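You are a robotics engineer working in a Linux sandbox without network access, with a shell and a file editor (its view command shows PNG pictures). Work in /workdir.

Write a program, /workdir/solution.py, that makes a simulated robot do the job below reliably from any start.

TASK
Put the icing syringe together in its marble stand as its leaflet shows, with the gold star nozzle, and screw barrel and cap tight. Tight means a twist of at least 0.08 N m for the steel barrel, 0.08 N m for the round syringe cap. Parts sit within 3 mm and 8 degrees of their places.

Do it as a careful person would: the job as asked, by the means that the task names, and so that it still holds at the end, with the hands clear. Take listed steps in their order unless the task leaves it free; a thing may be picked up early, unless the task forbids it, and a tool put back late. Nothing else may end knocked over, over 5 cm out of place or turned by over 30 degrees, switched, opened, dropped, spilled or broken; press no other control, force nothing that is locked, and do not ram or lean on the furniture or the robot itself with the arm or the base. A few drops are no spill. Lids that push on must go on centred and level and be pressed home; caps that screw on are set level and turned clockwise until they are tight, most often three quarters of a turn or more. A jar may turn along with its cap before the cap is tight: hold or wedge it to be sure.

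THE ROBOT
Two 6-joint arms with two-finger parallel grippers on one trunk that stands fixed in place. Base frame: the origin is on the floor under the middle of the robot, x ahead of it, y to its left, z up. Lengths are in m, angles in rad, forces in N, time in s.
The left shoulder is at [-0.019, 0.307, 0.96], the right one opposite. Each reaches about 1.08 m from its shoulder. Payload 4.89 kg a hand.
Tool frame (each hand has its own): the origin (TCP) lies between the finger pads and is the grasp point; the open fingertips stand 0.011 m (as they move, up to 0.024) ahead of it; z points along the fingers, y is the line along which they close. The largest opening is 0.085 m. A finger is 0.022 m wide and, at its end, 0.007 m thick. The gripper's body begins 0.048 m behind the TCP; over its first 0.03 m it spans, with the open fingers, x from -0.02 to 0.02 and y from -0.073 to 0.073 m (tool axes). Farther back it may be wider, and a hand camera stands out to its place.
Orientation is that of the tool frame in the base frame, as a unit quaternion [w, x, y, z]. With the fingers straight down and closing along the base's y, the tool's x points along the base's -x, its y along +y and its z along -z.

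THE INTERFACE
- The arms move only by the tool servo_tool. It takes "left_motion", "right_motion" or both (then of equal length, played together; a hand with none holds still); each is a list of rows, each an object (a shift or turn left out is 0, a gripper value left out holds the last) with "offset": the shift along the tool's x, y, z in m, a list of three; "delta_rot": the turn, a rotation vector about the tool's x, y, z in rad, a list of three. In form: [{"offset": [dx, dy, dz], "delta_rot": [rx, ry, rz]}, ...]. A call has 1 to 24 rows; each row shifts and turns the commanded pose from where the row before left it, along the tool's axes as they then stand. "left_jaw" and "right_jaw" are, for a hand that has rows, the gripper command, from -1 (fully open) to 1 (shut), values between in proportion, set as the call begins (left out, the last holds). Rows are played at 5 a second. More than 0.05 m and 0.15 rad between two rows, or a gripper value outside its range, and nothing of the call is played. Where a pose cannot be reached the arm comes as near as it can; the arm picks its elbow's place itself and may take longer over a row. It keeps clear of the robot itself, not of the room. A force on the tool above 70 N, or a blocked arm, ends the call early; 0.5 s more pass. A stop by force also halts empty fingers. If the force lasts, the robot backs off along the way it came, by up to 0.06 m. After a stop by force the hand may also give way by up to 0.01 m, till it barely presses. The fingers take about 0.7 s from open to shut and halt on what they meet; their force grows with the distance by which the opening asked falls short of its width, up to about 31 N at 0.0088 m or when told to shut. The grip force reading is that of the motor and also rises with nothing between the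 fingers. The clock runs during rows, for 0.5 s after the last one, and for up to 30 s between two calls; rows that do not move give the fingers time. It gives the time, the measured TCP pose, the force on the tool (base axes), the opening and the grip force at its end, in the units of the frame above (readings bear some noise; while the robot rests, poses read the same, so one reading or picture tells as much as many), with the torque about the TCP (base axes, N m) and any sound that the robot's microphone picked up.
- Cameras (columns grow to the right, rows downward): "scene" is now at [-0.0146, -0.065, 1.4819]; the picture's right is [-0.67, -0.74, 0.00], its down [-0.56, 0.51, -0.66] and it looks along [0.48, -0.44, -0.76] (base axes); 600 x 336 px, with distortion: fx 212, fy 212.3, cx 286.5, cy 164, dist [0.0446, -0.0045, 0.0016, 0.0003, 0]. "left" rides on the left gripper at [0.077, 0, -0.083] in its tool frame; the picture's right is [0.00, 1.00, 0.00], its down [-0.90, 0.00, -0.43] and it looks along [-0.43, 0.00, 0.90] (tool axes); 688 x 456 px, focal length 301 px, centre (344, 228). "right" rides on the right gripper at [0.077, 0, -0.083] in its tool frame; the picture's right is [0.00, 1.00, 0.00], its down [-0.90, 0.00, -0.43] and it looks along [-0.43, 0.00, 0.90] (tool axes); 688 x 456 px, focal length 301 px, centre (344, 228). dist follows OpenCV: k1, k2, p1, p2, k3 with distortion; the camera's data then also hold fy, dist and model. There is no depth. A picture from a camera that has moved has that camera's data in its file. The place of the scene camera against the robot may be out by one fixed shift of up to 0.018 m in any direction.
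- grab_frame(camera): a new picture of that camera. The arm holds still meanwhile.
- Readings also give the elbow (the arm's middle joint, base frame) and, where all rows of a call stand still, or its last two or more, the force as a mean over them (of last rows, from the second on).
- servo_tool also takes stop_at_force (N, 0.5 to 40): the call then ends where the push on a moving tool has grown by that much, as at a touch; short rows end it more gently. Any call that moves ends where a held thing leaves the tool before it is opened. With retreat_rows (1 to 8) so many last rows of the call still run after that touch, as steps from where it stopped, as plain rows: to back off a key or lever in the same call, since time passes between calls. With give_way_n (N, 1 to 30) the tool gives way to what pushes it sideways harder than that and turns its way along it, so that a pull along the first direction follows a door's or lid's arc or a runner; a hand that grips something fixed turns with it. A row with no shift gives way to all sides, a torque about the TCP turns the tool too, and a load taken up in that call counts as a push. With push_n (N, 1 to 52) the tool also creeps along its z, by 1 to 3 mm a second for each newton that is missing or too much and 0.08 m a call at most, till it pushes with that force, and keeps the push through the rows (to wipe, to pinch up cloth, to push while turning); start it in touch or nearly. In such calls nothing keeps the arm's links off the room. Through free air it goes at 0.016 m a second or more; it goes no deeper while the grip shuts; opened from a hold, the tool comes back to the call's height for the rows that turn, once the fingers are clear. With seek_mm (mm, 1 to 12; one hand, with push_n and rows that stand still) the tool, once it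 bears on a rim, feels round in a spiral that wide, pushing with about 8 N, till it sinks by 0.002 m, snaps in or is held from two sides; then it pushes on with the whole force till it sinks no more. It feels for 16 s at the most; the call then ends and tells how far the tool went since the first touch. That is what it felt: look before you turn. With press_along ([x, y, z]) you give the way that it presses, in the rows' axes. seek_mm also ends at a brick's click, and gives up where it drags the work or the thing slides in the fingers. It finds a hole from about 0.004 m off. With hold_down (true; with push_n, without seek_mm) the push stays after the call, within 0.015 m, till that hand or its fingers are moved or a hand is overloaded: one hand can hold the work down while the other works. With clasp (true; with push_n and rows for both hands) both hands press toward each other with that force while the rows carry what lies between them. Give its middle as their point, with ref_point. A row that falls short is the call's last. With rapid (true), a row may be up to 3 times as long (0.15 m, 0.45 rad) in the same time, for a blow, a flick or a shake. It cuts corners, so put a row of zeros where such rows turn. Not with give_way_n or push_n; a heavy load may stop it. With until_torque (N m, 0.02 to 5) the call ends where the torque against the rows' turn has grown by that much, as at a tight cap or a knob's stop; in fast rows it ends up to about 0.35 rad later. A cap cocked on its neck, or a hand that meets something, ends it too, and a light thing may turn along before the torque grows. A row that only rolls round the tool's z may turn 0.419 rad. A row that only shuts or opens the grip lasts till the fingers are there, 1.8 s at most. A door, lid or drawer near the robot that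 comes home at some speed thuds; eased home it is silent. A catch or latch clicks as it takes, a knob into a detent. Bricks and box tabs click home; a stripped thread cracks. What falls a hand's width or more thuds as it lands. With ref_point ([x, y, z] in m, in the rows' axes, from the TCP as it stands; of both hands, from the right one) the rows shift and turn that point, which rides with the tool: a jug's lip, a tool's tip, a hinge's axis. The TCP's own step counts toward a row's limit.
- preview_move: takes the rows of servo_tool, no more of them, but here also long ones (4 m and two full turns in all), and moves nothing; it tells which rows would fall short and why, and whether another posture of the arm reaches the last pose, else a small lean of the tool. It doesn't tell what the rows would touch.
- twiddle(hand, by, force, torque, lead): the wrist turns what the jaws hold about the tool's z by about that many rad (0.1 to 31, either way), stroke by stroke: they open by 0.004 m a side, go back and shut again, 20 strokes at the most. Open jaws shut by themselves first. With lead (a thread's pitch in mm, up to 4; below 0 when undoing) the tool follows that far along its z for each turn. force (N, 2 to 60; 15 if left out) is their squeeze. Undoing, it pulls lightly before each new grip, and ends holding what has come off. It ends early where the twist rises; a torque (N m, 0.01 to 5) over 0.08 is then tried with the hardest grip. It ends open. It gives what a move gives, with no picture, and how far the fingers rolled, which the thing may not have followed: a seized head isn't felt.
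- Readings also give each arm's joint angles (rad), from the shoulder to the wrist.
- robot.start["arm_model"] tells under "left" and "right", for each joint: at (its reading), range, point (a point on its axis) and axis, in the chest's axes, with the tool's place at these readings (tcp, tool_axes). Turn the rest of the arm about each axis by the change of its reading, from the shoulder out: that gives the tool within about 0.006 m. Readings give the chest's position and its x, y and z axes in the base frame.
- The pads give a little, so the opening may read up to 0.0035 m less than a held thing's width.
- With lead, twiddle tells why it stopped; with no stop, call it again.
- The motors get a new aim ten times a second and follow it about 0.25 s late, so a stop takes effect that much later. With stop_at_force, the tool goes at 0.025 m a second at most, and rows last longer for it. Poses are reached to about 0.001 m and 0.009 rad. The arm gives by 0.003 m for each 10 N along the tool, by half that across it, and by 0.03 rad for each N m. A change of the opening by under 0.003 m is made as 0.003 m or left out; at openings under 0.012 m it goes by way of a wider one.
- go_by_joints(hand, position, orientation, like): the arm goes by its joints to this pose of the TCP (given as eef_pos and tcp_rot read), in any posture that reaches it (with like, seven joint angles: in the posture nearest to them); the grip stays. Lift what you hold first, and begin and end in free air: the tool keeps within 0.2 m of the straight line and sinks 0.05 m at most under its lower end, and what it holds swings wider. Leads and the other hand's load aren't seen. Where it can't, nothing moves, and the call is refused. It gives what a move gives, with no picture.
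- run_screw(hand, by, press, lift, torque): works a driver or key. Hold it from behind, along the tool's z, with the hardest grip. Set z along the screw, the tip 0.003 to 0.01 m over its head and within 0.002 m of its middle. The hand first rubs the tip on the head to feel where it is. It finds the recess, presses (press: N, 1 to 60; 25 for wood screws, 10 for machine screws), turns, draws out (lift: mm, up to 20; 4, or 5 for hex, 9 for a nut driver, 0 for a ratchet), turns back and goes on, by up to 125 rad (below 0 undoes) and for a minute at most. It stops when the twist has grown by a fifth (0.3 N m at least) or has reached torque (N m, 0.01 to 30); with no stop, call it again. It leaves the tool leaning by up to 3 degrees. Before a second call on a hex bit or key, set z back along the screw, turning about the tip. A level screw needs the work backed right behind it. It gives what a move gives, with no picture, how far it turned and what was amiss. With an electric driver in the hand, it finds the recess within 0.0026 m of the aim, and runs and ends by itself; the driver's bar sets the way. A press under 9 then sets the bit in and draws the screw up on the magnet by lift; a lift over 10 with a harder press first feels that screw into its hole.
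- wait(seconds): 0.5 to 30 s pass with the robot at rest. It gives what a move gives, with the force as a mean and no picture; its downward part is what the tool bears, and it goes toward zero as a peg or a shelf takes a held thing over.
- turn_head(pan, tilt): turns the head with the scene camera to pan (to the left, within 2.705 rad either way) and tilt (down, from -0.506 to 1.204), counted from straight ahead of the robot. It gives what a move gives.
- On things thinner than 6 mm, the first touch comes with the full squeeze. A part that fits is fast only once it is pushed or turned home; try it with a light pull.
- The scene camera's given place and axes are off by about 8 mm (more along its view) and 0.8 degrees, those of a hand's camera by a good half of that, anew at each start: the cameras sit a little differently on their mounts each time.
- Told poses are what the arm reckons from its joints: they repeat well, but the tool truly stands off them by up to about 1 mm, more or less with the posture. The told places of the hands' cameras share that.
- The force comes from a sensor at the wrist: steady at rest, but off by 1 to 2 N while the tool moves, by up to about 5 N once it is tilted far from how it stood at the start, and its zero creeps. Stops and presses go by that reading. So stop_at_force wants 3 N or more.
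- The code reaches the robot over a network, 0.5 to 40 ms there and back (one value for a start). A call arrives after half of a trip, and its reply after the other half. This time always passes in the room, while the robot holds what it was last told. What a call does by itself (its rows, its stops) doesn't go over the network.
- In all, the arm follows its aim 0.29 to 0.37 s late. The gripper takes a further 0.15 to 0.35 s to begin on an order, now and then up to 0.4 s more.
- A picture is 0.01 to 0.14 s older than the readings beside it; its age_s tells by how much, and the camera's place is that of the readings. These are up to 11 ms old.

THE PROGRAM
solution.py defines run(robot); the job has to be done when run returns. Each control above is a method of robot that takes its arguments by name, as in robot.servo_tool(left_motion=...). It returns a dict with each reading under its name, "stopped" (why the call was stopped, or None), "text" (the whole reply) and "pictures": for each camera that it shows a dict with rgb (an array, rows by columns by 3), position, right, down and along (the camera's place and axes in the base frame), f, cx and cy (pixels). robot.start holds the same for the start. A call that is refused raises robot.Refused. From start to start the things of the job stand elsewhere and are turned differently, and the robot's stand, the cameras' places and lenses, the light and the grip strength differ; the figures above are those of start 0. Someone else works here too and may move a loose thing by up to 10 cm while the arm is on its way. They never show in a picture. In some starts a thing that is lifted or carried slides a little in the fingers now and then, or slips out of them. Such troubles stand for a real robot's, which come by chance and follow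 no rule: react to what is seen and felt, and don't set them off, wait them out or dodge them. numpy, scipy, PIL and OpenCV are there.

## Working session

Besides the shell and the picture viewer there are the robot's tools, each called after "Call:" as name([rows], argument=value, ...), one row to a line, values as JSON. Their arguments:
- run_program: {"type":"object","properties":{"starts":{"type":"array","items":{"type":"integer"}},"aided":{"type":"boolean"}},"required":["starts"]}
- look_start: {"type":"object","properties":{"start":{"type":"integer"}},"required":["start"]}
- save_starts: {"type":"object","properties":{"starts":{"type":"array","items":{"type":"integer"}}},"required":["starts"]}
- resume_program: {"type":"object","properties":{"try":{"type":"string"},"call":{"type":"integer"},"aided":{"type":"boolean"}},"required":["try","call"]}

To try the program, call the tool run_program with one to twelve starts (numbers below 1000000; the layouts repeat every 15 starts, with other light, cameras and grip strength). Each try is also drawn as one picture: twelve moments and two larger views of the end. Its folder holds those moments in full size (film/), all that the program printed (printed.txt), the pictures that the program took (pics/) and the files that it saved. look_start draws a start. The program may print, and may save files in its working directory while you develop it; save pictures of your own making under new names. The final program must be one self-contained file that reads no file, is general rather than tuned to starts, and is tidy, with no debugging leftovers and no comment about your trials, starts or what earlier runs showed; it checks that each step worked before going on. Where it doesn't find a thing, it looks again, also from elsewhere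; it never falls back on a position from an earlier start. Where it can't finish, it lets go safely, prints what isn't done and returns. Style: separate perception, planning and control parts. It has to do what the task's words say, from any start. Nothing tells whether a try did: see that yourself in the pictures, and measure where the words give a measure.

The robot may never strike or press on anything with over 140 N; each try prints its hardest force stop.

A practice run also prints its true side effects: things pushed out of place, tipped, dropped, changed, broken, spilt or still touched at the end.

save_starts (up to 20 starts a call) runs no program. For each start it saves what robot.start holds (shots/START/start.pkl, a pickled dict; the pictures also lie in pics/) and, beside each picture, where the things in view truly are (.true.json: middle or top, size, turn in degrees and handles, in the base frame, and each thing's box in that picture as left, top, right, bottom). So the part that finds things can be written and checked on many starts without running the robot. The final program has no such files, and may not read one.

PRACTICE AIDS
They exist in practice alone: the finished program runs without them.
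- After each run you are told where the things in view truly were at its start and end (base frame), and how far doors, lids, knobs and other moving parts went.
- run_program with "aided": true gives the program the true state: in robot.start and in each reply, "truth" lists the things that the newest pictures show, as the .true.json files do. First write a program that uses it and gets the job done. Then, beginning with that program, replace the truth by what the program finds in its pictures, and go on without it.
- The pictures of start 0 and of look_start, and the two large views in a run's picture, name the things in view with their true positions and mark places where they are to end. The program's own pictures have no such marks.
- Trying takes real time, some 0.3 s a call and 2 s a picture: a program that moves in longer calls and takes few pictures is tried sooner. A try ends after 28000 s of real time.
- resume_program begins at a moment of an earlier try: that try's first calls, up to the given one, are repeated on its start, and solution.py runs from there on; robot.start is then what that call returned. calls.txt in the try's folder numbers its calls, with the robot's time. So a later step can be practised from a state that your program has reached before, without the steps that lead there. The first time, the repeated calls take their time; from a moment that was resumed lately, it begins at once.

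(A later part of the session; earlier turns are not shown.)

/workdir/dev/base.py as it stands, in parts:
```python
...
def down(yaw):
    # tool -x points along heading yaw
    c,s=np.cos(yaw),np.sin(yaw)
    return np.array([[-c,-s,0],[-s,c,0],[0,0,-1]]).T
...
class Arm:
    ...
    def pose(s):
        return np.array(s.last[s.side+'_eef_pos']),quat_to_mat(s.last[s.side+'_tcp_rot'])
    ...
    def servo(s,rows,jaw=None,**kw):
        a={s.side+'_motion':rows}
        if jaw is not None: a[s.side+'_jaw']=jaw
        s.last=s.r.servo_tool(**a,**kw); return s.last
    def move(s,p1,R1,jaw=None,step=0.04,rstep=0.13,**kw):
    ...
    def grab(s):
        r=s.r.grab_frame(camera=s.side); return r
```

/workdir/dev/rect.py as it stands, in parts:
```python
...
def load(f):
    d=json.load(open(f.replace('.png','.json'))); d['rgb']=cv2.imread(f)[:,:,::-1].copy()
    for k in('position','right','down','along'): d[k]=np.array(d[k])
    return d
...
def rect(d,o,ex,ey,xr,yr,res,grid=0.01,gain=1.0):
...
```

View /workdir/runs/005_start0/film.png

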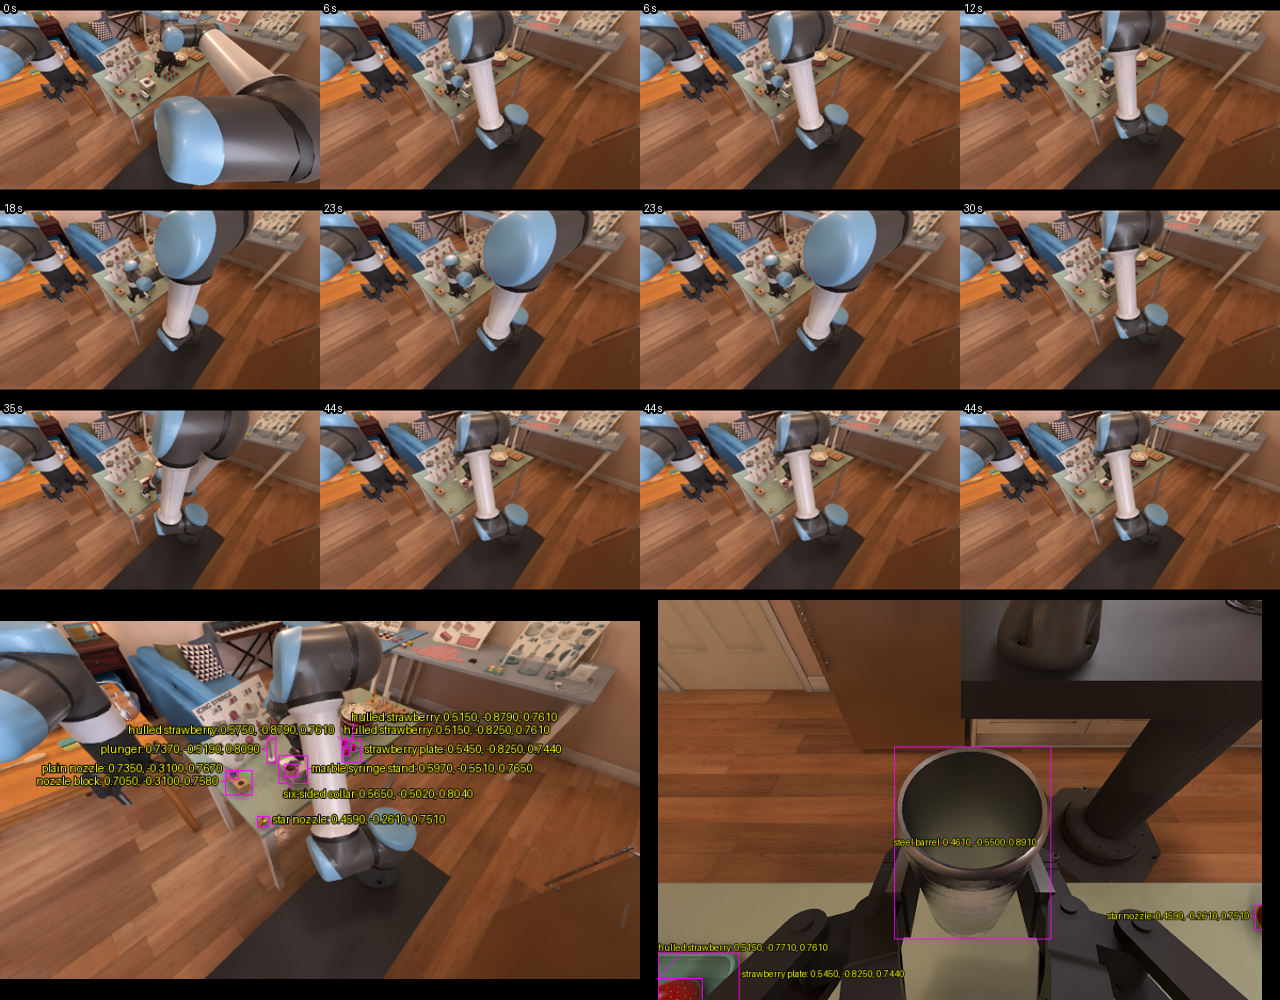

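```bash
cd /workdir; ls runs/005_start0/film runs/005_start0/pics; python3 -c "
import cv2,glob,numpy as np
fs=sorted(glob.glob('runs/005_start0/film/*.png'))
ims=[cv2.imread(f) for f in fs[2:8]]
print(ims[0].shape)
h,w=ims[0].shape[:2]
ims=[cv2.resize(i[int(h*.28):int(h*.62),int(w*.33):int(w*.55)],(560,480),interpolation=cv2.INTER_CUBIC) for i in ims]
cv2.imwrite('pics/m.jpg',np.vstack([np.hstack(ims[:3]),np.hstack(ims[3:])]))"
```

```text
runs/005_start0/film:
00_0s.png
01_6s.png
02_6s.png
03_12s.png
04_18s.png
05_23s.png
06_23s.png
07_30s.png
08_35s.png
09_44s.png
10_44s.png
11_44s.png

runs/005_start0/pics:
000_left.json
000_left.png
000_right.json
000_right.png
000_scene.json
000_scene.png
007_right.json
007_right.png
011_right.json
011_right.png
014_right.json
014_right.png
021_right.json
021_right.png
026_right.json
026_right.png
030_right.json
030_right.png
036_right.json
036_right.png
039_right.json
039_right.png
(400, 640, 3)
```

View /workdir/pics/m.jpg

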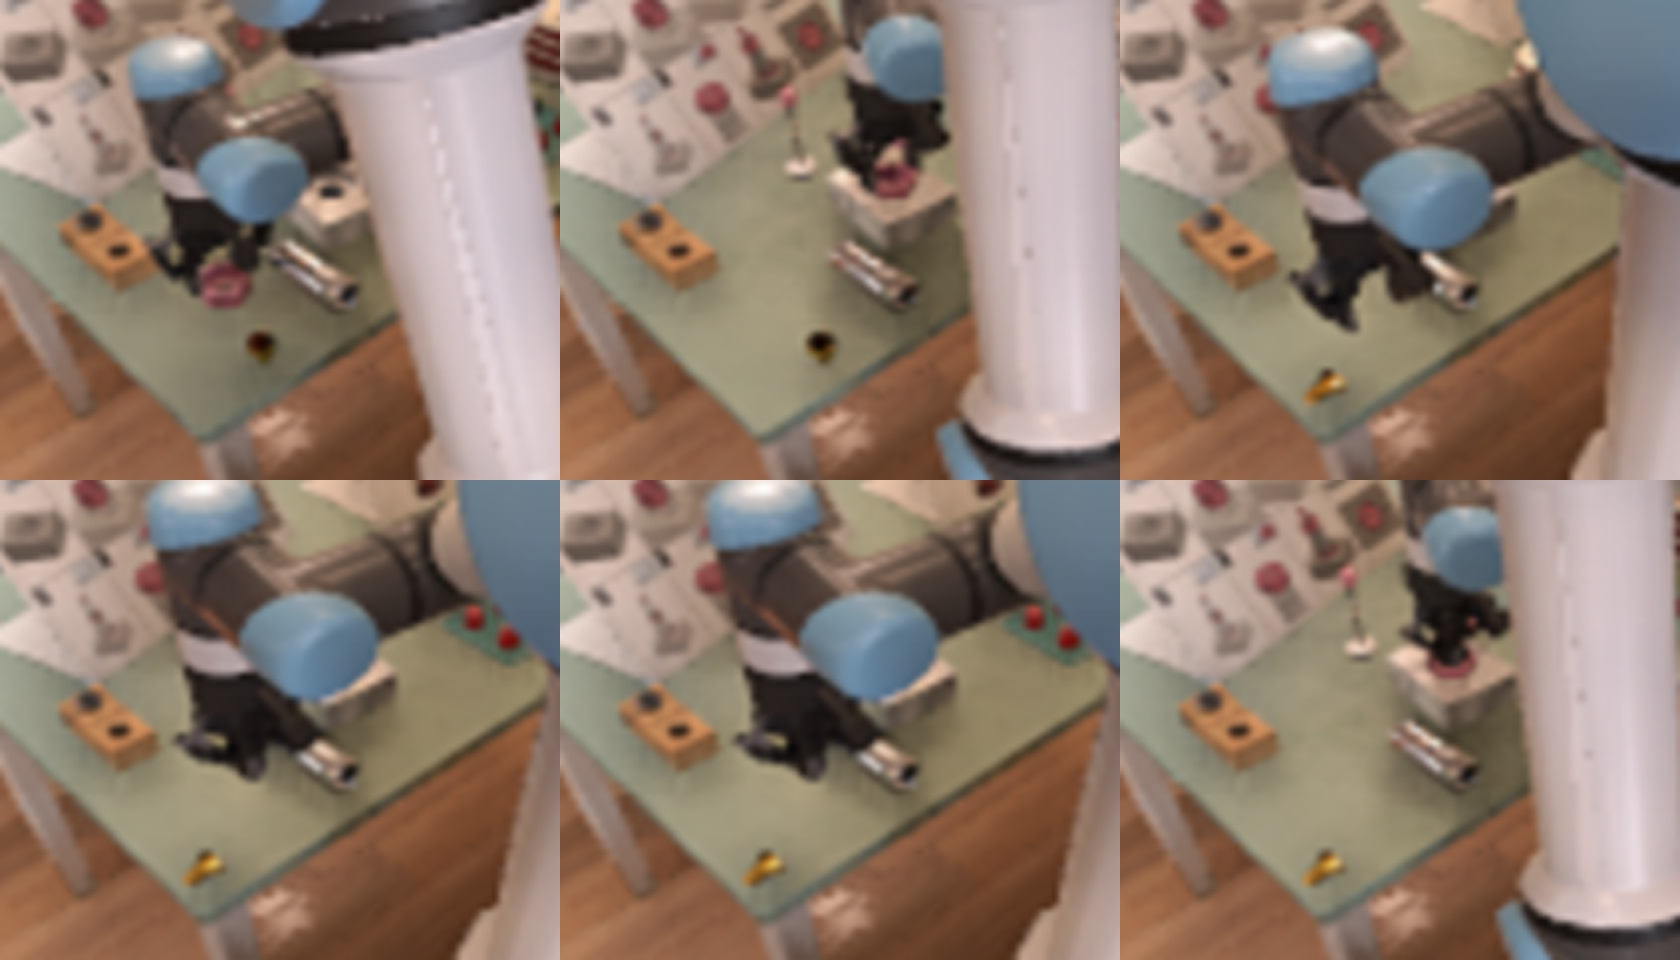

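```bash
cd /workdir
cat dev/base.py > solution.py; cat >> solution.py <<'EOF'
def J(g): return 1-g/0.0425
def tilt(yaw,t): return down(yaw)@Rot.from_rotvec([0,-t,0]).as_matrix()
def run(robot):
    a=Arm(robot,'right')
    def rep(tag,r):
        print(tag,r['time'],r['right_eef_pos'],'F',r['right_wrist_force'],'M',r['right_moment'],'gap',r['right_finger_gap'],r['right_grasp_force'],(r['stopped'] or '')[:60],{k:v for k,v in r.items() if k not in robot.start and 'joints allow' not in k and 'left_' not in k and 'stopped in' not in k})
    T={t['name']:t for t in robot.start['truth']}
    def see(*names):
        g=a.grab()
        for t in g['truth']:
            T[t['name']]=t
            if any(n in t['name'] for n in names): print('   ',t['name'],t['centre'],t['yaw'],t['tilt'],t['foot_top_z'])
    def grip(j): r=a.servo([{}]*5,jaw=j); rep('grip',r)
    d=np.radians
    S=T['marble syringe stand']['centre'][:2]
    def xy(n): return T[n]['centre'][:2]
    def wrap(x,per): return (x+per/2)%per-per/2
    n='six-sided collar'
    for i in range(2): a.move(xy(n)+[0.85],down(0),jaw=J(0.068)); see('collar')
    y=wrap(T[n]['yaw'],60); ys=wrap(T['marble syringe stand']['yaw'],60)
    a.move(xy(n)+[0.85],down(d(y)))
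    a.move(xy(n)+[0.778],down(d(y)),step=0.02); grip(1)
    a.move(xy(n)+[0.85],down(d(y)),step=0.02)
    a.move(S+[0.85],down(d(ys))); see('collar')
    a.move(S+[0.834],down(d(ys)))
    r=a.move(S+[0.80],down(d(ys)),stop_at_force=6,step=0.003); rep('collar down',r); see('collar')
    grip(J(0.07)); a.move(S+[0.88],down(d(ys))); see('collar','stand')
    n='star nozzle'
    for i in range(2): a.move(xy(n)+[0.85],down(0),jaw=J(0.05)); see('star')
    a.move(xy(n)+[0.793],down(0),step=0.02); grip(1)
    a.move(xy(n)+[0.88],down(0),step=0.02); see('star')
    a.move(S+[0.88],down(0))
    a.move(S+[0.84],down(0))
    r=a.move(S+[0.80],down(0),stop_at_force=4,step=0.003); rep('nozzle down',r); see('star')
    p,R=a.pose(); a.move(p+[0,0,0.002],R)
    grip(J(0.04)); a.move(S+[0.88],down(0)); see('collar','star')
    n='steel barrel'
    y=d(wrap(T[n]['yaw'],180))
    R=tilt(y,d(30)); 
    for i in range(2): B=np.array(T[n]['centre']); a.move(B-R[:,2]*0.1,R,jaw=J(0.062)); see('barrel')
    a.move(B-R[:,2]*0.012,R,step=0.02); grip(1)
    a.move(B-R[:,2]*0.012+[0,0,0.1],R); see('barrel')
    R2=tilt(y,d(-60)); B2=np.array([B[0],B[1],0.74+0.0525])
    a.move(B2-R2[:,2]*0.012+[0,0,0.1],R2); see('barrel')
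    a.move(B2-R2[:,2]*0.012+[0,0,0.01],R2)
    r=a.move(B2-R2[:,2]*0.012+[0,0,-0.01],R2,stop_at_force=4,step=0.003); rep('barrel down',r)
    grip(J(0.07)); p,R=a.pose(); a.move(p-R[:,2]*0.06,R); p,R=a.pose(); a.move(p+[0,0,0.1],R)
    a.move(xy(n)[:0]+[B[0],B[1],0.92],down(0)); see('barrel')
    a.move(xy(n)+[0.845],down(0),step=0.02); grip(1)
    a.move(xy(n)+[0.93],down(0),step=0.02)
    a.move(S+[0.93],down(0)); see('barrel')
    a.move(S+[0.915],down(0))
    r=a.move(S+[0.87],down(0),stop_at_force=6,step=0.003); rep('barrel in',r); see('barrel')
    print('CALLMARK')
    for i in range(4):
        r=a.servo([{'delta_rot':[0,0,0.1]}]*5,push_n=6,until_torque=0.15); rep('turn',r)
    see('barrel','collar')
    for i in range(2):
        r=a.last=robot.twiddle(hand='right',by=12,force=20,torque=0.15,lead=3); print(r['text']); see('barrel','collar','star','stand')
EOF
```

```text
(no output)
```

Call:
run_program(starts=[5], aided=true)

```text
start 5: the program ran to its end; ended at 183 s after 66 calls; force stops 0; side effects: none; picture: runs/006_start5/film.png
truly, at the start (base frame, m): marble syringe stand middle [0.567, -0.481, 0.765], turned 175.0 degrees; six-sided collar middle [0.429, -0.379, 0.754], turned 151.0 degrees; star nozzle middle [0.534, -0.374, 0.759], turned -85.0 degrees; plunger middle [0.72, -0.669, 0.809], turned 23.0 degrees; steel barrel middle [0.423, -0.559, 0.762], turned -61.0 degrees; round syringe cap middle [0.52, -0.635, 0.749], turned 180.0 degrees; nozzle block middle [0.655, -0.36, 0.758], turned -90.0 degrees; plain nozzle middle [0.685, -0.36, 0.767], turned -90.0 degrees; hulled strawberry middle [0.465, -0.821, 0.761], turned -90.0 degrees; hulled strawberry middle [0.525, -0.821, 0.761], turned 120.0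 degrees
truly, at the end (base frame, m): marble syringe stand middle [0.567, -0.481, 0.765], turned 175.0 degrees; six-sided collar middle [0.567, -0.481, 0.79], turned 174.0 degrees; star nozzle middle [0.567, -0.481, 0.771], turned -84.0 degrees; plunger middle [0.72, -0.669, 0.809], turned 23.0 degrees; steel barrel middle [0.567, -0.481, 0.832], turned -109.0 degrees; round syringe cap middle [0.52, -0.635, 0.749], turned 180.0 degrees; nozzle block middle [0.655, -0.36, 0.758], turned -90.0 degrees; plain nozzle middle [0.685, -0.36, 0.767], turned -90.0 degrees; icing syringe leaflet middle [0.894, -0.564, 0.873], turned -91.0 degrees; hulled strawberry middle [0.465, -0.821, 0.761], turned -90.0 degrees; hulled strawberry middle [0.525, -0.875, 0.761], turned -170.0 degrees; strawberry plate middle [0.495, -0.875, 0.744], turned -90.0 degrees; hulled strawberry middle [0.465, -0.875, 0.761], turned -20.0 degrees; small red velvet cake middle [0.67, -0.885, 0.787], turned -90.0 degrees
, 0.05, 0.04] gap 0.0437 37.7  {}
turn 74.5 [0.5676, -0.4804, 0.8844] F [0.9, -0.5, 5.4] M [0.05, 0.03, 0.01] gap 0.0431 37.4  {}
    six-sided collar [0.567, -0.481, 0.79] 174.0 0 [0.776, 0.804]
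    steel barrel [0.567, -0.481, 0.832] -173.0 180 [0.78, 0.885]
time: 127.7
left_eef_pos: [0.5606, -0.0061, 1.0393]
left_tcp_rot: [0.0, 0.0, 1.0, 0.0]
left_wrist_force: [0.2, -0.7, -0.7]
left_mean force: [0.18, -0.56, -0.61]
left_moment: [0.11, 0.02, 0.0]
left_finger_gap: 0.0853
left_grasp_force: 0.1
left_joint angles: [0.499, 0.382, 0.0, 1.375, 1.758, 1.571, 0.499]
left_elbow: [0.1959, 0.3382, 1.3541]
right_eef_pos: [0.5673, -0.4806, 0.8858]
right_tcp_rot: [0.007, 0.658, 0.753, 0.0]
right_wrist_force: [0.2, 0.2, -0.2]
right_mean force: [0.2, 0.08, -0.09]
right_moment: [-0.04, 0.05, -0.01]
right_finger_gap: 0.0645
right_grasp_force: 0.0
right_joint angles: [-0.382, 0.208, 0.0, 2.053, 2.272, 1.576, 1.054]
right_elbow: [0.144, -0.4459, 1.3759]
chest position: [-0.0001, 0.0, 0.9599]
chest axes: [[1.0, 0.0, 0.0], [0.0, 1.0, 0.0], [0.0, 0.0, 1.0]]
head pan, tilt: [-0.607, 0.801]
fingers rolled: 12.008
strokes: 5
    marble syringe stand [0.567, -0.481, 0.765] 175.0 0 [0.74, 0.79]
    six-sided collar [0.567, -0.481, 0.79] 173.0 0 [0.776, 0.804]
    star nozzle [0.567, -0.48, 0.771] -84.0 0 [0.752, 0.791]
    steel barrel [0.567, -0.48, 0.832] -141.0 180 [0.78, 0.885]
time: 182.7
left_eef_pos: [0.5606, -0.0062, 1.0393]
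left_tcp_rot: [0.0, 0.0, 1.0, 0.0]
left_wrist_force: [0.1, -0.6, -0.4]
left_mean force: [0.11, -0.21, -0.23]
left_moment: [0.1, 0.01, -0.01]
left_finger_gap: 0.0853
left_grasp_force: 0.0
left_joint angles: [0.499, 0.382, 0.0, 1.375, 1.758, 1.571, 0.499]
left_elbow: [0.1959, 0.3382, 1.3541]
right_eef_pos: [0.5658, -0.4802, 0.8868]
right_tcp_rot: [0.006, 0.425, 0.905, -0.001]
right_wrist_force: [0.4, -0.4, -0.6]
right_mean force: [0.38, -0.52, 0.04]
right_moment: [0.03, 0.06, 0.0]
right_finger_gap: 0.0648
right_grasp_force: 0.1
right_joint angles: [-0.382, 0.204, 0.0, 2.054, 2.271, 1.574, 0.496]
right_elbow: [0.1419, -0.4459, 1.376]
chest position: [-0.0001, 0.0, 0.9599]
chest axes: [[1.0, 0.0, 0.0], [0.0, 1.0, 0.0], [0.0, 0.0, 1.0]]
head pan, tilt: [-0.607, 0.801]
fingers rolled: 12.008
strokes: 6
    marble syringe stand [0.567, -0.481, 0.765] 175.0 0 [0.74, 0.79]
    six-sided collar [0.567, -0.481, 0.79] 174.0 0 [0.776, 0.804]
    star nozzle [0.567, -0.481, 0.771] -84.0 0 [0.752, 0.791]
    steel barrel [0.567, -0.481, 0.832] -109.0 180 [0.78, 0.885]
```

```bash
cd /workdir; grep -v -e '^move' -e '^left_' -e '^chest' -e '^head' -e ^STOP runs/006_start5/printed.txt | cut -c1-330
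```

```text
    six-sided collar [0.429, -0.379, 0.754] 151.0 0 [0.74, 0.768]
    six-sided collar [0.429, -0.379, 0.754] 151.0 0 [0.74, 0.768]
grip 7.8 [0.429, -0.3796, 0.7785] F [-0.2, 0.0, -0.2] M [-0.02, -0.04, 0.01] gap 0.0521 38.5  {'right_mean force': [0.12, 0.08, -0.15]}
    six-sided collar [0.567, -0.481, 0.826] 175.0 0 [0.812, 0.841]
collar down 14.1 [0.5673, -0.4816, 0.8147] F [0.5, 1.1, 0.4] M [-0.17, 0.07, 0.02] gap 0.0521 38.6 stopped in row 9 (right hand): the force on the tool changed {}
    six-sided collar [0.567, -0.482, 0.79] 175.0 0 [0.776, 0.804]
grip 16.2 [0.5673, -0.4816, 0.8147] F [0.3, 0.9, 0.0] M [-0.14, 0.05, 0.02] gap 0.0701 0.2  {'right_mean force': [0.32, 0.84, 0.21]}
    marble syringe stand [0.567, -0.481, 0.765] 175.0 0 [0.74, 0.79]
    six-sided collar [0.567, -0.482, 0.79] 175.0 0 [0.776, 0.804]
    star nozzle [0.534, -0.374, 0.759] -85.0 0 [0.74, 0.779]
    star nozzle [0.534, -0.374, 0.759] -85.0 0 [0.74, 0.779]
grip 22.9 [0.5345, -0.3745, 0.7927] F [-0.2, -0.6, 0.4] M [0.07, -0.02, 0.01] gap 0.0295 39.2  {'right_mean force': [-0.02, -0.79, 0.09]}
    star nozzle [0.534, -0.374, 0.847] -85.0 0 [0.827, 0.867]
nozzle down 28.8 [0.5667, -0.4809, 0.8258] F [0.5, -0.4, 0.2] M [-0.01, 0.09, 0.01] gap 0.0295 39.3 stopped in row 7 (right hand): the force on the tool changed {}
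    star nozzle [0.567, -0.481, 0.793] -85.0 0 [0.773, 0.812]
grip 31.6 [0.5669, -0.4811, 0.8279] F [0.6, -0.8, -0.2] M [0.11, 0.08, 0.0] gap 0.0403 0.0  {'right_mean force': [0.62, -0.71, -0.26]}
    six-sided collar [0.567, -0.481, 0.79] 176.0 0 [0.776, 0.804]
    star nozzle [0.567, -0.481, 0.771] -80.0 0 [0.752, 0.791]
    steel barrel [0.423, -0.559, 0.762] -61.0 90 [0.74, 0.784]
    steel barrel [0.423, -0.559, 0.762] -61.0 90 [0.74, 0.784]
grip 40.1 [0.4193, -0.5536, 0.7721] F [0.9, -0.9, -0.3] M [0.1, 0.09, 0.0] gap 0.044 38.7  {'right_mean force': [1.06, -0.8, -0.19]}
    steel barrel [0.423, -0.56, 0.863] 64.0 90 [0.84, 0.885]
    steel barrel [0.423, -0.56, 0.892] -61.0 179 [0.839, 0.944]
barrel down 47.4 [0.4284, -0.5684, 0.7994] F [-0.1, 0.0, 2.3] M [-0.21, -0.15, -0.06] gap 0.044 38.6 stopped in row 5 (right hand): the force on the tool changed {}
grip 49.7 [0.4277, -0.5681, 0.7993] F [-0.7, 0.3, 0.9] M [-0.17, -0.12, -0.09] gap 0.0701 0.1  {'right_mean force': [-0.5, -0.02, 1.32]}
grip 58.6 [0.4222, -0.5604, 0.8448] F [0.5, -0.5, -0.9] M [0.06, 0.04, 0.01] gap 0.0437 38.8  {'right_mean force': [0.19, -0.3, -0.5]}
    steel barrel [0.567, -0.48, 0.878] -60.0 179 [0.825, 0.93]
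barrel in 67.5 [0.5678, -0.4807, 0.8848] F [-0.5, 0.1, 0.6] M [0.01, -0.11, 0.02] gap 0.0437 38.2 stopped in row 13 (right hand): the force on the tool change {}
    steel barrel [0.568, -0.481, 0.833] -61.0 179 [0.78, 0.885]
CALLMARK
turn 69.6 [0.568, -0.4801, 0.8847] F [-0.1, 0.6, 4.3] M [-0.02, 0.16, 0.06] gap 0.0437 38.3  {}
turn 71.2 [0.5682, -0.4806, 0.8846] F [0.2, 0.9, 3.6] M [-0.14, 0.17, 0.08] gap 0.0437 37.8  {}
turn 72.9 [0.5676, -0.4807, 0.8845] F [0.1, -0.9, 5.3] M [0.02, 0.05, 0.04] gap 0.0437 37.7  {}
turn 74.5 [0.5676, -0.4804, 0.8844] F [0.9, -0.5, 5.4] M [0.05, 0.03, 0.01] gap 0.0431 37.4  {}
    six-sided collar [0.567, -0.481, 0.79] 174.0 0 [0.776, 0.804]
    steel barrel [0.567, -0.481, 0.832] -173.0 180 [0.78, 0.885]
time: 127.7
right_eef_pos: [0.5673, -0.4806, 0.8858]
right_tcp_rot: [0.007, 0.658, 0.753, 0.0]
right_wrist_force: [0.2, 0.2, -0.2]
right_mean force: [0.2, 0.08, -0.09]
right_moment: [-0.04, 0.05, -0.01]
right_finger_gap: 0.0645
right_grasp_force: 0.0
right_joint angles: [-0.382, 0.208, 0.0, 2.053, 2.272, 1.576, 1.054]
right_elbow: [0.144, -0.4459, 1.3759]
fingers rolled: 12.008
strokes: 5
    marble syringe stand [0.567, -0.481, 0.765] 175.0 0 [0.74, 0.79]
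    six-sided collar [0.567, -0.481, 0.79] 173.0 0 [0.776, 0.804]
    star nozzle [0.567, -0.48, 0.771] -84.0 0 [0.752, 0.791]
    steel barrel [0.567, -0.48, 0.832] -141.0 180 [0.78, 0.885]
time: 182.7
right_eef_pos: [0.5658, -0.4802, 0.8868]
right_tcp_rot: [0.006, 0.425, 0.905, -0.001]
right_wrist_force: [0.4, -0.4, -0.6]
right_mean force: [0.38, -0.52, 0.04]
right_moment: [0.03, 0.06, 0.0]
right_finger_gap: 0.0648
right_grasp_force: 0.1
right_joint angles: [-0.382, 0.204, 0.0, 2.054, 2.271, 1.574, 0.496]
right_elbow: [0.1419, -0.4459, 1.376]
fingers rolled: 12.008
strokes: 6
    marble syringe stand [0.567, -0.481, 0.765] 175.0 0 [0.74, 0.79]
    six-sided collar [0.567, -0.481, 0.79] 174.0 0 [0.776, 0.804]
    star nozzle [0.567, -0.481, 0.771] -84.0 0 [0.752, 0.791]
    steel barrel [0.567, -0.481, 0.832] -109.0 180 [0.78, 0.885]
```

```bash
cd /workdir; python3 - <<'EOF'
import sys; sys.path.insert(0,'dev')
from rect import *
D='runs/004_start0/pics/'
ims=[rect(load(D+f+'_right.png'),[0.509,-0.447,0.775],[1,0,0],[0,-1,0],(-0.07,0.07),(-0.035,0.035),0.00015,0.05,1.2) for f in('034','038')]
top=np.hstack(ims)
a=cv2.imread('runs/003_start0/pics/009_right.png')[::-1,::-1]
b=cv2.imread('runs/003_start0/pics/004_right.png')[::-1,::-1]
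c=[cv2.resize(x,(466,700),interpolation=cv2.INTER_CUBIC) for x in (a[180:330,325:425],a[320:456,240:340],b[290:450,140:245],b[290:450,245:352])]
bot=np.hstack(c); w=min(top.shape[1],bot.shape[1])
cv2.imwrite('pics/m.jpg',np.vstack([top[:,:w],bot[:,:w]]))
EOF
```

```text
(no output)
```

View /workdir/pics/m.jpg

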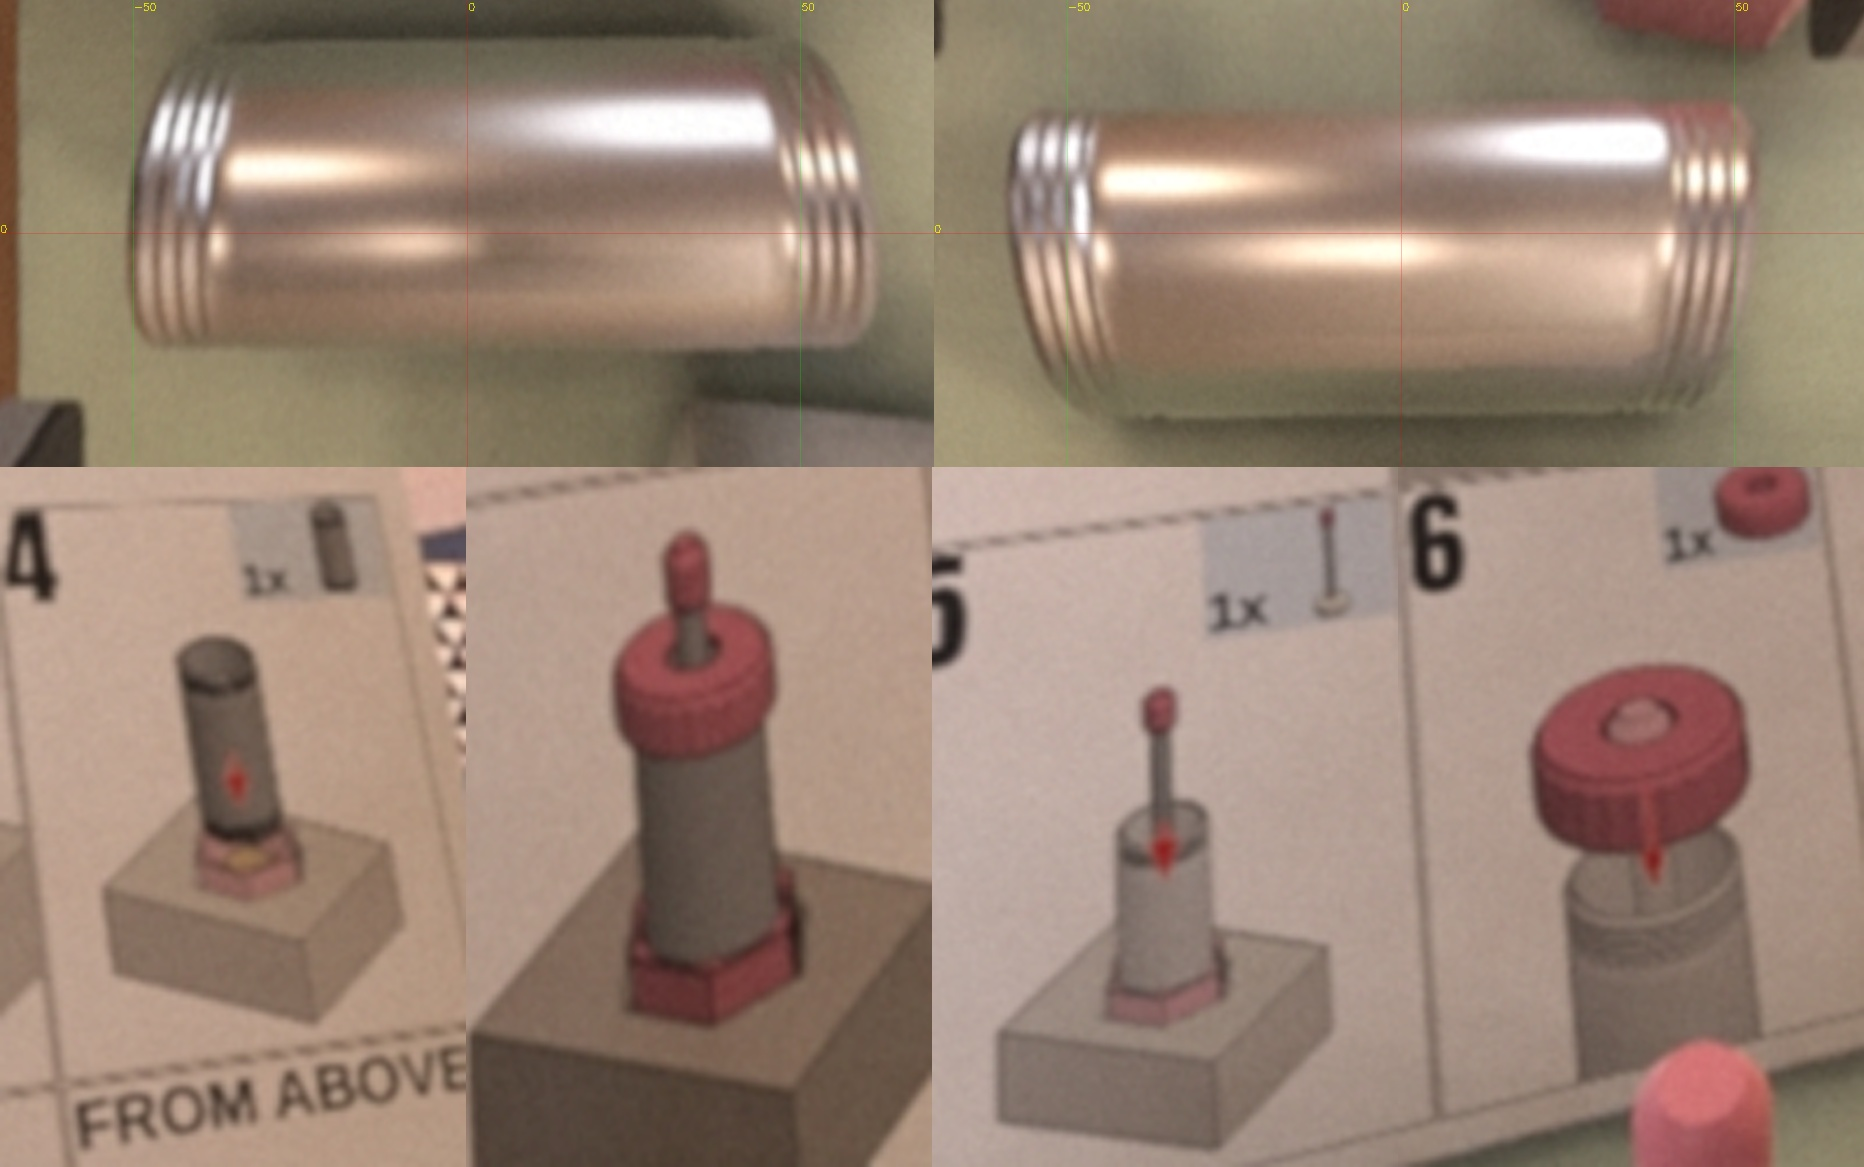

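```bash
cd /workdir; sed -n 26,40p runs/006_start5/calls.txt; cat > dev/exp.py <<'EOF'
def J(g): return 1-g/0.0425
def tilt(yaw,t): return down(yaw)@Rot.from_rotvec([0,-t,0]).as_matrix()
def wrap(x,per): return (x+per/2)%per-per/2
d=np.radians
T={}
def setup(robot,side='right'):
    global a,RB
    a=Arm(robot,side); RB=robot
    for t in robot.start.get('truth',[]): T[t['name']]=t
    return a
def rep(tag,r):
    s=a.side
    print(tag,r['time'],r[s+'_eef_pos'],'q6',r[s+'_joint angles'][6],'F',r[s+'_wrist_force'],'M',r[s+'_moment'],'gap',r[s+'_finger_gap'],r[s+'_grasp_force'],(r['stopped'] or '')[:110],{k:v for k,v in r.items() if 'joint' not in k and not k.startswith(('left_','right_','chest','head','stopped','time','text','pictures','truth'))})
def see(*names):
    g=a.grab()
    for t in g['truth']:
        T[t['name']]=t
        if any(n in t['name'] for n in names): print('   ',t['name'],t['centre'],t['yaw'],t['tilt'],t['foot_top_z'])
def grip(j): r=a.servo([{}]*5,jaw=j); rep('grip',r)
def xy(n): return T[n]['centre'][:2]
EOF
cat dev/base.py dev/exp.py > solution.py; cat >> solution.py <<'EOF'
def run(robot):
    a=setup(robot); S=[0.567,-0.481]
    n='steel barrel'
    y=d(-61)
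    R=tilt(y,d(-40)); 
    B=np.array([0.423,-0.559,0.762]); a.move(B-R[:,2]*0.1+[0,0,0.05],R,jaw=J(0.062)); see('barrel'); a.move(B-R[:,2]*0.08,R)
    a.move(B-R[:,2]*0.012,R,step=0.02); grip(1)
    a.move(B-R[:,2]*0.012+[0,0,0.1],R); see('barrel')
    R2=tilt(y,d(50)); B2=np.array([0.47,-0.57,0.74+0.0525])
    a.move(B2-R2[:,2]*0.012+[0,0,0.1],R2); see('barrel')
    a.move(B2-R2[:,2]*0.012+[0,0,0.01],R2)
    r=a.move(B2-R2[:,2]*0.012+[0,0,-0.01],R2,stop_at_force=4,step=0.003); rep('barrel down',r)
    grip(J(0.07)); p,R=a.pose(); a.move(p-R[:,2]*0.05,R); p,R=a.pose(); a.move(p+[0,0,0.1],R)
    a.move([B2[0],B2[1],0.92],down(0)); see('barrel')
    a.move([B2[0],B2[1],0.845],down(0),step=0.02); grip(1)
    a.move([B2[0],B2[1],0.93],down(0),step=0.02)
    a.move(S+[0.93],down(0)); see('barrel')
    a.move(S+[0.915],down(0))
    r=a.move(S+[0.87],down(0),stop_at_force=6,step=0.003); rep('barrel in',r); see('barrel')
    for i in range(5):
        r=a.servo([{'delta_rot':[0,0,0.1]}]*5,push_n=6,until_torque=0.15); rep('turn',r)
    see('barrel','collar')
    for i in range(1):
        r=a.last=robot.twiddle(hand='right',by=12,force=20,torque=0.15,lead=3); rep('tw',r); see('barrel','collar','star','stand')
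EOF
```

```text
26 26.8 s servo_tool
27 28.8 s servo_tool
28 28.8 s grab_frame
29 29.6 s servo_tool
30 31.6 s servo_tool
31 32.7 s servo_tool
32 32.7 s grab_frame
33 35.3 s servo_tool
34 35.4 s grab_frame
35 36.2 s servo_tool
36 36.2 s grab_frame
37 37.9 s servo_tool
38 40.1 s servo_tool
39 41.3 s servo_tool
40 41.3 s grab_frame
```

Call:
resume_program(try="runs/006_start5", call=31, aided=true)

```text
start 5: the program ran to its end; ended at 123 s after 32 calls; force stops 0; side effects: none; picture: runs/007_start5/film.png
truly, at the start (base frame, m): marble syringe stand middle [0.567, -0.481, 0.765], turned 175.0 degrees; six-sided collar middle [0.429, -0.379, 0.754], turned 151.0 degrees; star nozzle middle [0.534, -0.374, 0.759], turned -85.0 degrees; plunger middle [0.72, -0.669, 0.809], turned 23.0 degrees; steel barrel middle [0.423, -0.559, 0.762], turned -61.0 degrees; round syringe cap middle [0.52, -0.635, 0.749], turned 180.0 degrees; nozzle block middle [0.655, -0.36, 0.758], turned -90.0 degrees; plain nozzle middle [0.685, -0.36, 0.767], turned -90.0 degrees; hulled strawberry middle [0.465, -0.821, 0.761], turned -90.0 degrees; hulled strawberry middle [0.525, -0.821, 0.761], turned 120.0 degrees
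truly, at the end (base frame, m): marble syringe stand middle [0.566, -0.481, 0.765], turned 161.0 degrees; six-sided collar middle [0.566, -0.481, 0.79], turned 161.0 degrees; star nozzle middle [0.566, -0.48, 0.771], turned -95.0 degrees; plunger middle [0.72, -0.669, 0.809], turned 23.0 degrees; steel barrel middle [0.566, -0.481, 0.833], turned -75.0 degrees; round syringe cap middle [0.52, -0.635, 0.749], turned 180.0 degrees; nozzle block middle [0.655, -0.36, 0.758], turned -90.0 degrees; plain nozzle middle [0.685, -0.36, 0.767], turned -90.0 degrees; icing syringe leaflet middle [0.894, -0.564, 0.873], turned -91.0 degrees; strawberry plate middle [0.495, -0.875, 0.744], turned -90.0 degrees; small red velvet cake middle [0.67, -0.885, 0.787], turned -90.0 degrees
4656, -0.562, 0.801] q6 0.494 F [0.9, -0.4, -1.0] M [-0.02, 0.02, -0.03] gap 0.0701 0.1  {}
move [ 0.4472 -0.5284  0.8331] err [-0.6 -0.4 -0.7] [ 0.    -0.004 -0.001] t 50.7
move [ 0.4466 -0.5288  0.9324] err [0.2 0.1 0.3] [ 0.     0.002 -0.001] t 51.9
move [ 0.47 -0.57  0.92] err [1.  0.2 0. ] [-0.006  0.    -0.006] t 54.7
    steel barrel [0.469, -0.57, 0.793] 119.0 0 [0.74, 0.845]
move [ 0.47  -0.57   0.845] err [-0.2 -0.5  0.4] [0.006 0.    0.004] t 56.2
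grip 58.4 [0.4697, -0.5704, 0.845] q6 -0.658 F [0.5, 0.5, -0.3] M [-0.07, 0.06, 0.01] gap 0.0437 38.9  {}
move [ 0.47 -0.57  0.93] err [-0.4 -0.4  0.6] [-0.006  0.    -0.006] t 60.0
move [ 0.567 -0.481  0.93 ] err [ 0.5 -1.  -1.3] [ 0.004 -0.002  0.004] t 62.3
    steel barrel [0.567, -0.482, 0.876] 119.0 1 [0.823, 0.929]
move [ 0.567 -0.481  0.915] err [0.2 0.4 0.2] [ 0.     0.004 -0.006] t 64.0
STOP stopped in row 11 (right hand): the force on the tool changed by as much as was asked; the commanded pose now lies on the row's line, as far along as the tool got
move [ 0.567 -0.481  0.87 ] err [ 0.4 -0.1 19.9] [0.002 0.004 0.004] t 66.8
barrel in 66.8 [0.5674, -0.4811, 0.8899] q6 -0.379 F [0.6, 0.3, 0.5] M [-0.11, 0.06, 0.01] gap 0.0437 38.5 stopped in row 11 (right hand): the force on the tool changed by as much as was asked; the commanded pose now  {}
    steel barrel [0.567, -0.481, 0.838] 119.0 1 [0.785, 0.89]
turn 68.5 [0.5671, -0.4807, 0.8894] q6 0.122 F [-0.8, -0.1, 4.2] M [-0.16, 0.23, 0.01] gap 0.0437 38.7  {}
turn 70.1 [0.5672, -0.4806, 0.8891] q6 0.621 F [-1.0, -0.6, 5.3] M [0.15, 0.07, 0.01] gap 0.0437 37.0  {}
turn 71.7 [0.5673, -0.4807, 0.8889] q6 1.121 F [-1.1, -0.2, 7.3] M [0.09, 0.14, 0.02] gap 0.0437 37.9  {}
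turn 73.3 [0.5672, -0.4807, 0.8886] q6 1.621 F [-1.0, 0.3, 5.1] M [-0.06, 0.08, 0.01] gap 0.0437 38.0  {}
turn 75.0 [0.567, -0.4807, 0.8884] q6 2.121 F [-0.9, -0.6, 4.7] M [0.08, 0.07, 0.01] gap 0.0437 38.0  {}
    six-sided collar [0.567, -0.481, 0.79] 175.0 0 [0.776, 0.804]
    steel barrel [0.567, -0.481, 0.836] -24.0 0 [0.784, 0.889]
tw 123.0 [0.5671, -0.481, 0.8876] q6 -0.038 F [0.3, 0.3, -0.4] M [-0.05, 0.06, -0.02] gap 0.0657 0.0 the twist at the wrist rose to the torque asked for {'fingers rolled': 6.946, 'strokes': 5}
    marble syringe stand [0.566, -0.481, 0.765] 161.0 0 [0.74, 0.79]
    six-sided collar [0.566, -0.481, 0.79] 161.0 0 [0.776, 0.804]
    star nozzle [0.566, -0.48, 0.771] -95.0 0 [0.752, 0.791]
    steel barrel [0.566, -0.481, 0.833] -75.0 0 [0.78, 0.885]
```

```bash
cd /workdir; cat > dev/pr.sh <<'EOF'
#!/bin/bash
d=$(ls -d runs/* | tail -1); echo $d; grep -v -e '^move' -e '^left_' -e '^chest' -e '^head' -e ^STOP $d/printed.txt | cut -c1-${1:-300}
EOF
chmod +x dev/pr.sh; dev/pr.sh
```

```text
runs/007_start5
    steel barrel [0.423, -0.559, 0.762] -61.0 90 [0.74, 0.784]
grip 40.0 [0.4268, -0.5666, 0.7706] q6 0.188 F [-0.5, -0.7, 1.5] M [-0.05, -0.14, -0.09] gap 0.044 38.5  {}
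    steel barrel [0.423, -0.559, 0.863] -60.0 90 [0.84, 0.885]
    steel barrel [0.47, -0.569, 0.892] 119.0 1 [0.839, 0.945]
barrel down 47.4 [0.4657, -0.562, 0.8009] q6 0.494 F [0.9, -0.7, -0.7] M [-0.04, -0.04, -0.01] gap 0.044 38.8 stopped in row 6 (right hand): the force on the tool changed by as much as was asked; the commanded pose now l {}
grip 49.6 [0.4656, -0.562, 0.801] q6 0.494 F [0.9, -0.4, -1.0] M [-0.02, 0.02, -0.03] gap 0.0701 0.1  {}
    steel barrel [0.469, -0.57, 0.793] 119.0 0 [0.74, 0.845]
grip 58.4 [0.4697, -0.5704, 0.845] q6 -0.658 F [0.5, 0.5, -0.3] M [-0.07, 0.06, 0.01] gap 0.0437 38.9  {}
    steel barrel [0.567, -0.482, 0.876] 119.0 1 [0.823, 0.929]
barrel in 66.8 [0.5674, -0.4811, 0.8899] q6 -0.379 F [0.6, 0.3, 0.5] M [-0.11, 0.06, 0.01] gap 0.0437 38.5 stopped in row 11 (right hand): the force on the tool changed by as much as was asked; the commanded pose now  {}
    steel barrel [0.567, -0.481, 0.838] 119.0 1 [0.785, 0.89]
turn 68.5 [0.5671, -0.4807, 0.8894] q6 0.122 F [-0.8, -0.1, 4.2] M [-0.16, 0.23, 0.01] gap 0.0437 38.7  {}
turn 70.1 [0.5672, -0.4806, 0.8891] q6 0.621 F [-1.0, -0.6, 5.3] M [0.15, 0.07, 0.01] gap 0.0437 37.0  {}
turn 71.7 [0.5673, -0.4807, 0.8889] q6 1.121 F [-1.1, -0.2, 7.3] M [0.09, 0.14, 0.02] gap 0.0437 37.9  {}
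turn 73.3 [0.5672, -0.4807, 0.8886] q6 1.621 F [-1.0, 0.3, 5.1] M [-0.06, 0.08, 0.01] gap 0.0437 38.0  {}
turn 75.0 [0.567, -0.4807, 0.8884] q6 2.121 F [-0.9, -0.6, 4.7] M [0.08, 0.07, 0.01] gap 0.0437 38.0  {}
    six-sided collar [0.567, -0.481, 0.79] 175.0 0 [0.776, 0.804]
    steel barrel [0.567, -0.481, 0.836] -24.0 0 [0.784, 0.889]
tw 123.0 [0.5671, -0.481, 0.8876] q6 -0.038 F [0.3, 0.3, -0.4] M [-0.05, 0.06, -0.02] gap 0.0657 0.0 the twist at the wrist rose to the torque asked for {'fingers rolled': 6.946, 'strokes': 5}
    marble syringe stand [0.566, -0.481, 0.765] 161.0 0 [0.74, 0.79]
    six-sided collar [0.566, -0.481, 0.79] 161.0 0 [0.776, 0.804]
    star nozzle [0.566, -0.48, 0.771] -95.0 0 [0.752, 0.791]
    steel barrel [0.566, -0.481, 0.833] -75.0 0 [0.78, 0.885]
```

```bash
cd /workdir
ls runs/006_start5/pics/*right.png runs/007_start5/pics/*right.png | tr '\n' ' '
```

```text
runs/006_start5/pics/000_right.png runs/006_start5/pics/002_right.png runs/006_start5/pics/004_right.png runs/006_start5/pics/012_right.png runs/006_start5/pics/015_right.png runs/006_start5/pics/019_right.png runs/006_start5/pics/021_right.png runs/006_start5/pics/023_right.png runs/006_start5/pics/028_right.png runs/006_start5/pics/033_right.png runs/006_start5/pics/037_right.png runs/006_start5/pics/040_right.png runs/006_start5/pics/042_right.png runs/006_start5/pics/047_right.png runs/006_start5/pics/049_right.png runs/006_start5/pics/058_right.png runs/006_start5/pics/064_right.png runs/006_start5/pics/068_right.png runs/006_start5/pics/074_right.png runs/006_start5/pics/077_right.png runs/006_start5/pics/080_right.png runs/007_start5/pics/040_right.png runs/007_start5/pics/046_right.png runs/007_start5/pics/048_right.png runs/007_start5/pics/057_right.png runs/007_start5/pics/063_right.png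 runs/007_start5/pics/067_right.png runs/007_start5/pics/074_right.png runs/007_start5/pics/077_right.png 
```

```bash
cd /workdir; python3 - <<'EOF'
import cv2,numpy as np
A=['runs/006_start5/pics/%s_right.png'%n for n in('049','058','064','074')]
B=['runs/007_start5/pics/%s_right.png'%n for n in('048','057','063','074')]
def c(f): return cv2.resize(cv2.imread(f)[120:456,194:494],None,fx=1.6,fy=1.6,interpolation=cv2.INTER_CUBIC)
cv2.imwrite('pics/m.jpg',np.vstack([np.hstack([c(f) for f in X]) for X in(A,B)]))
EOF
```

```text
(no output)
```

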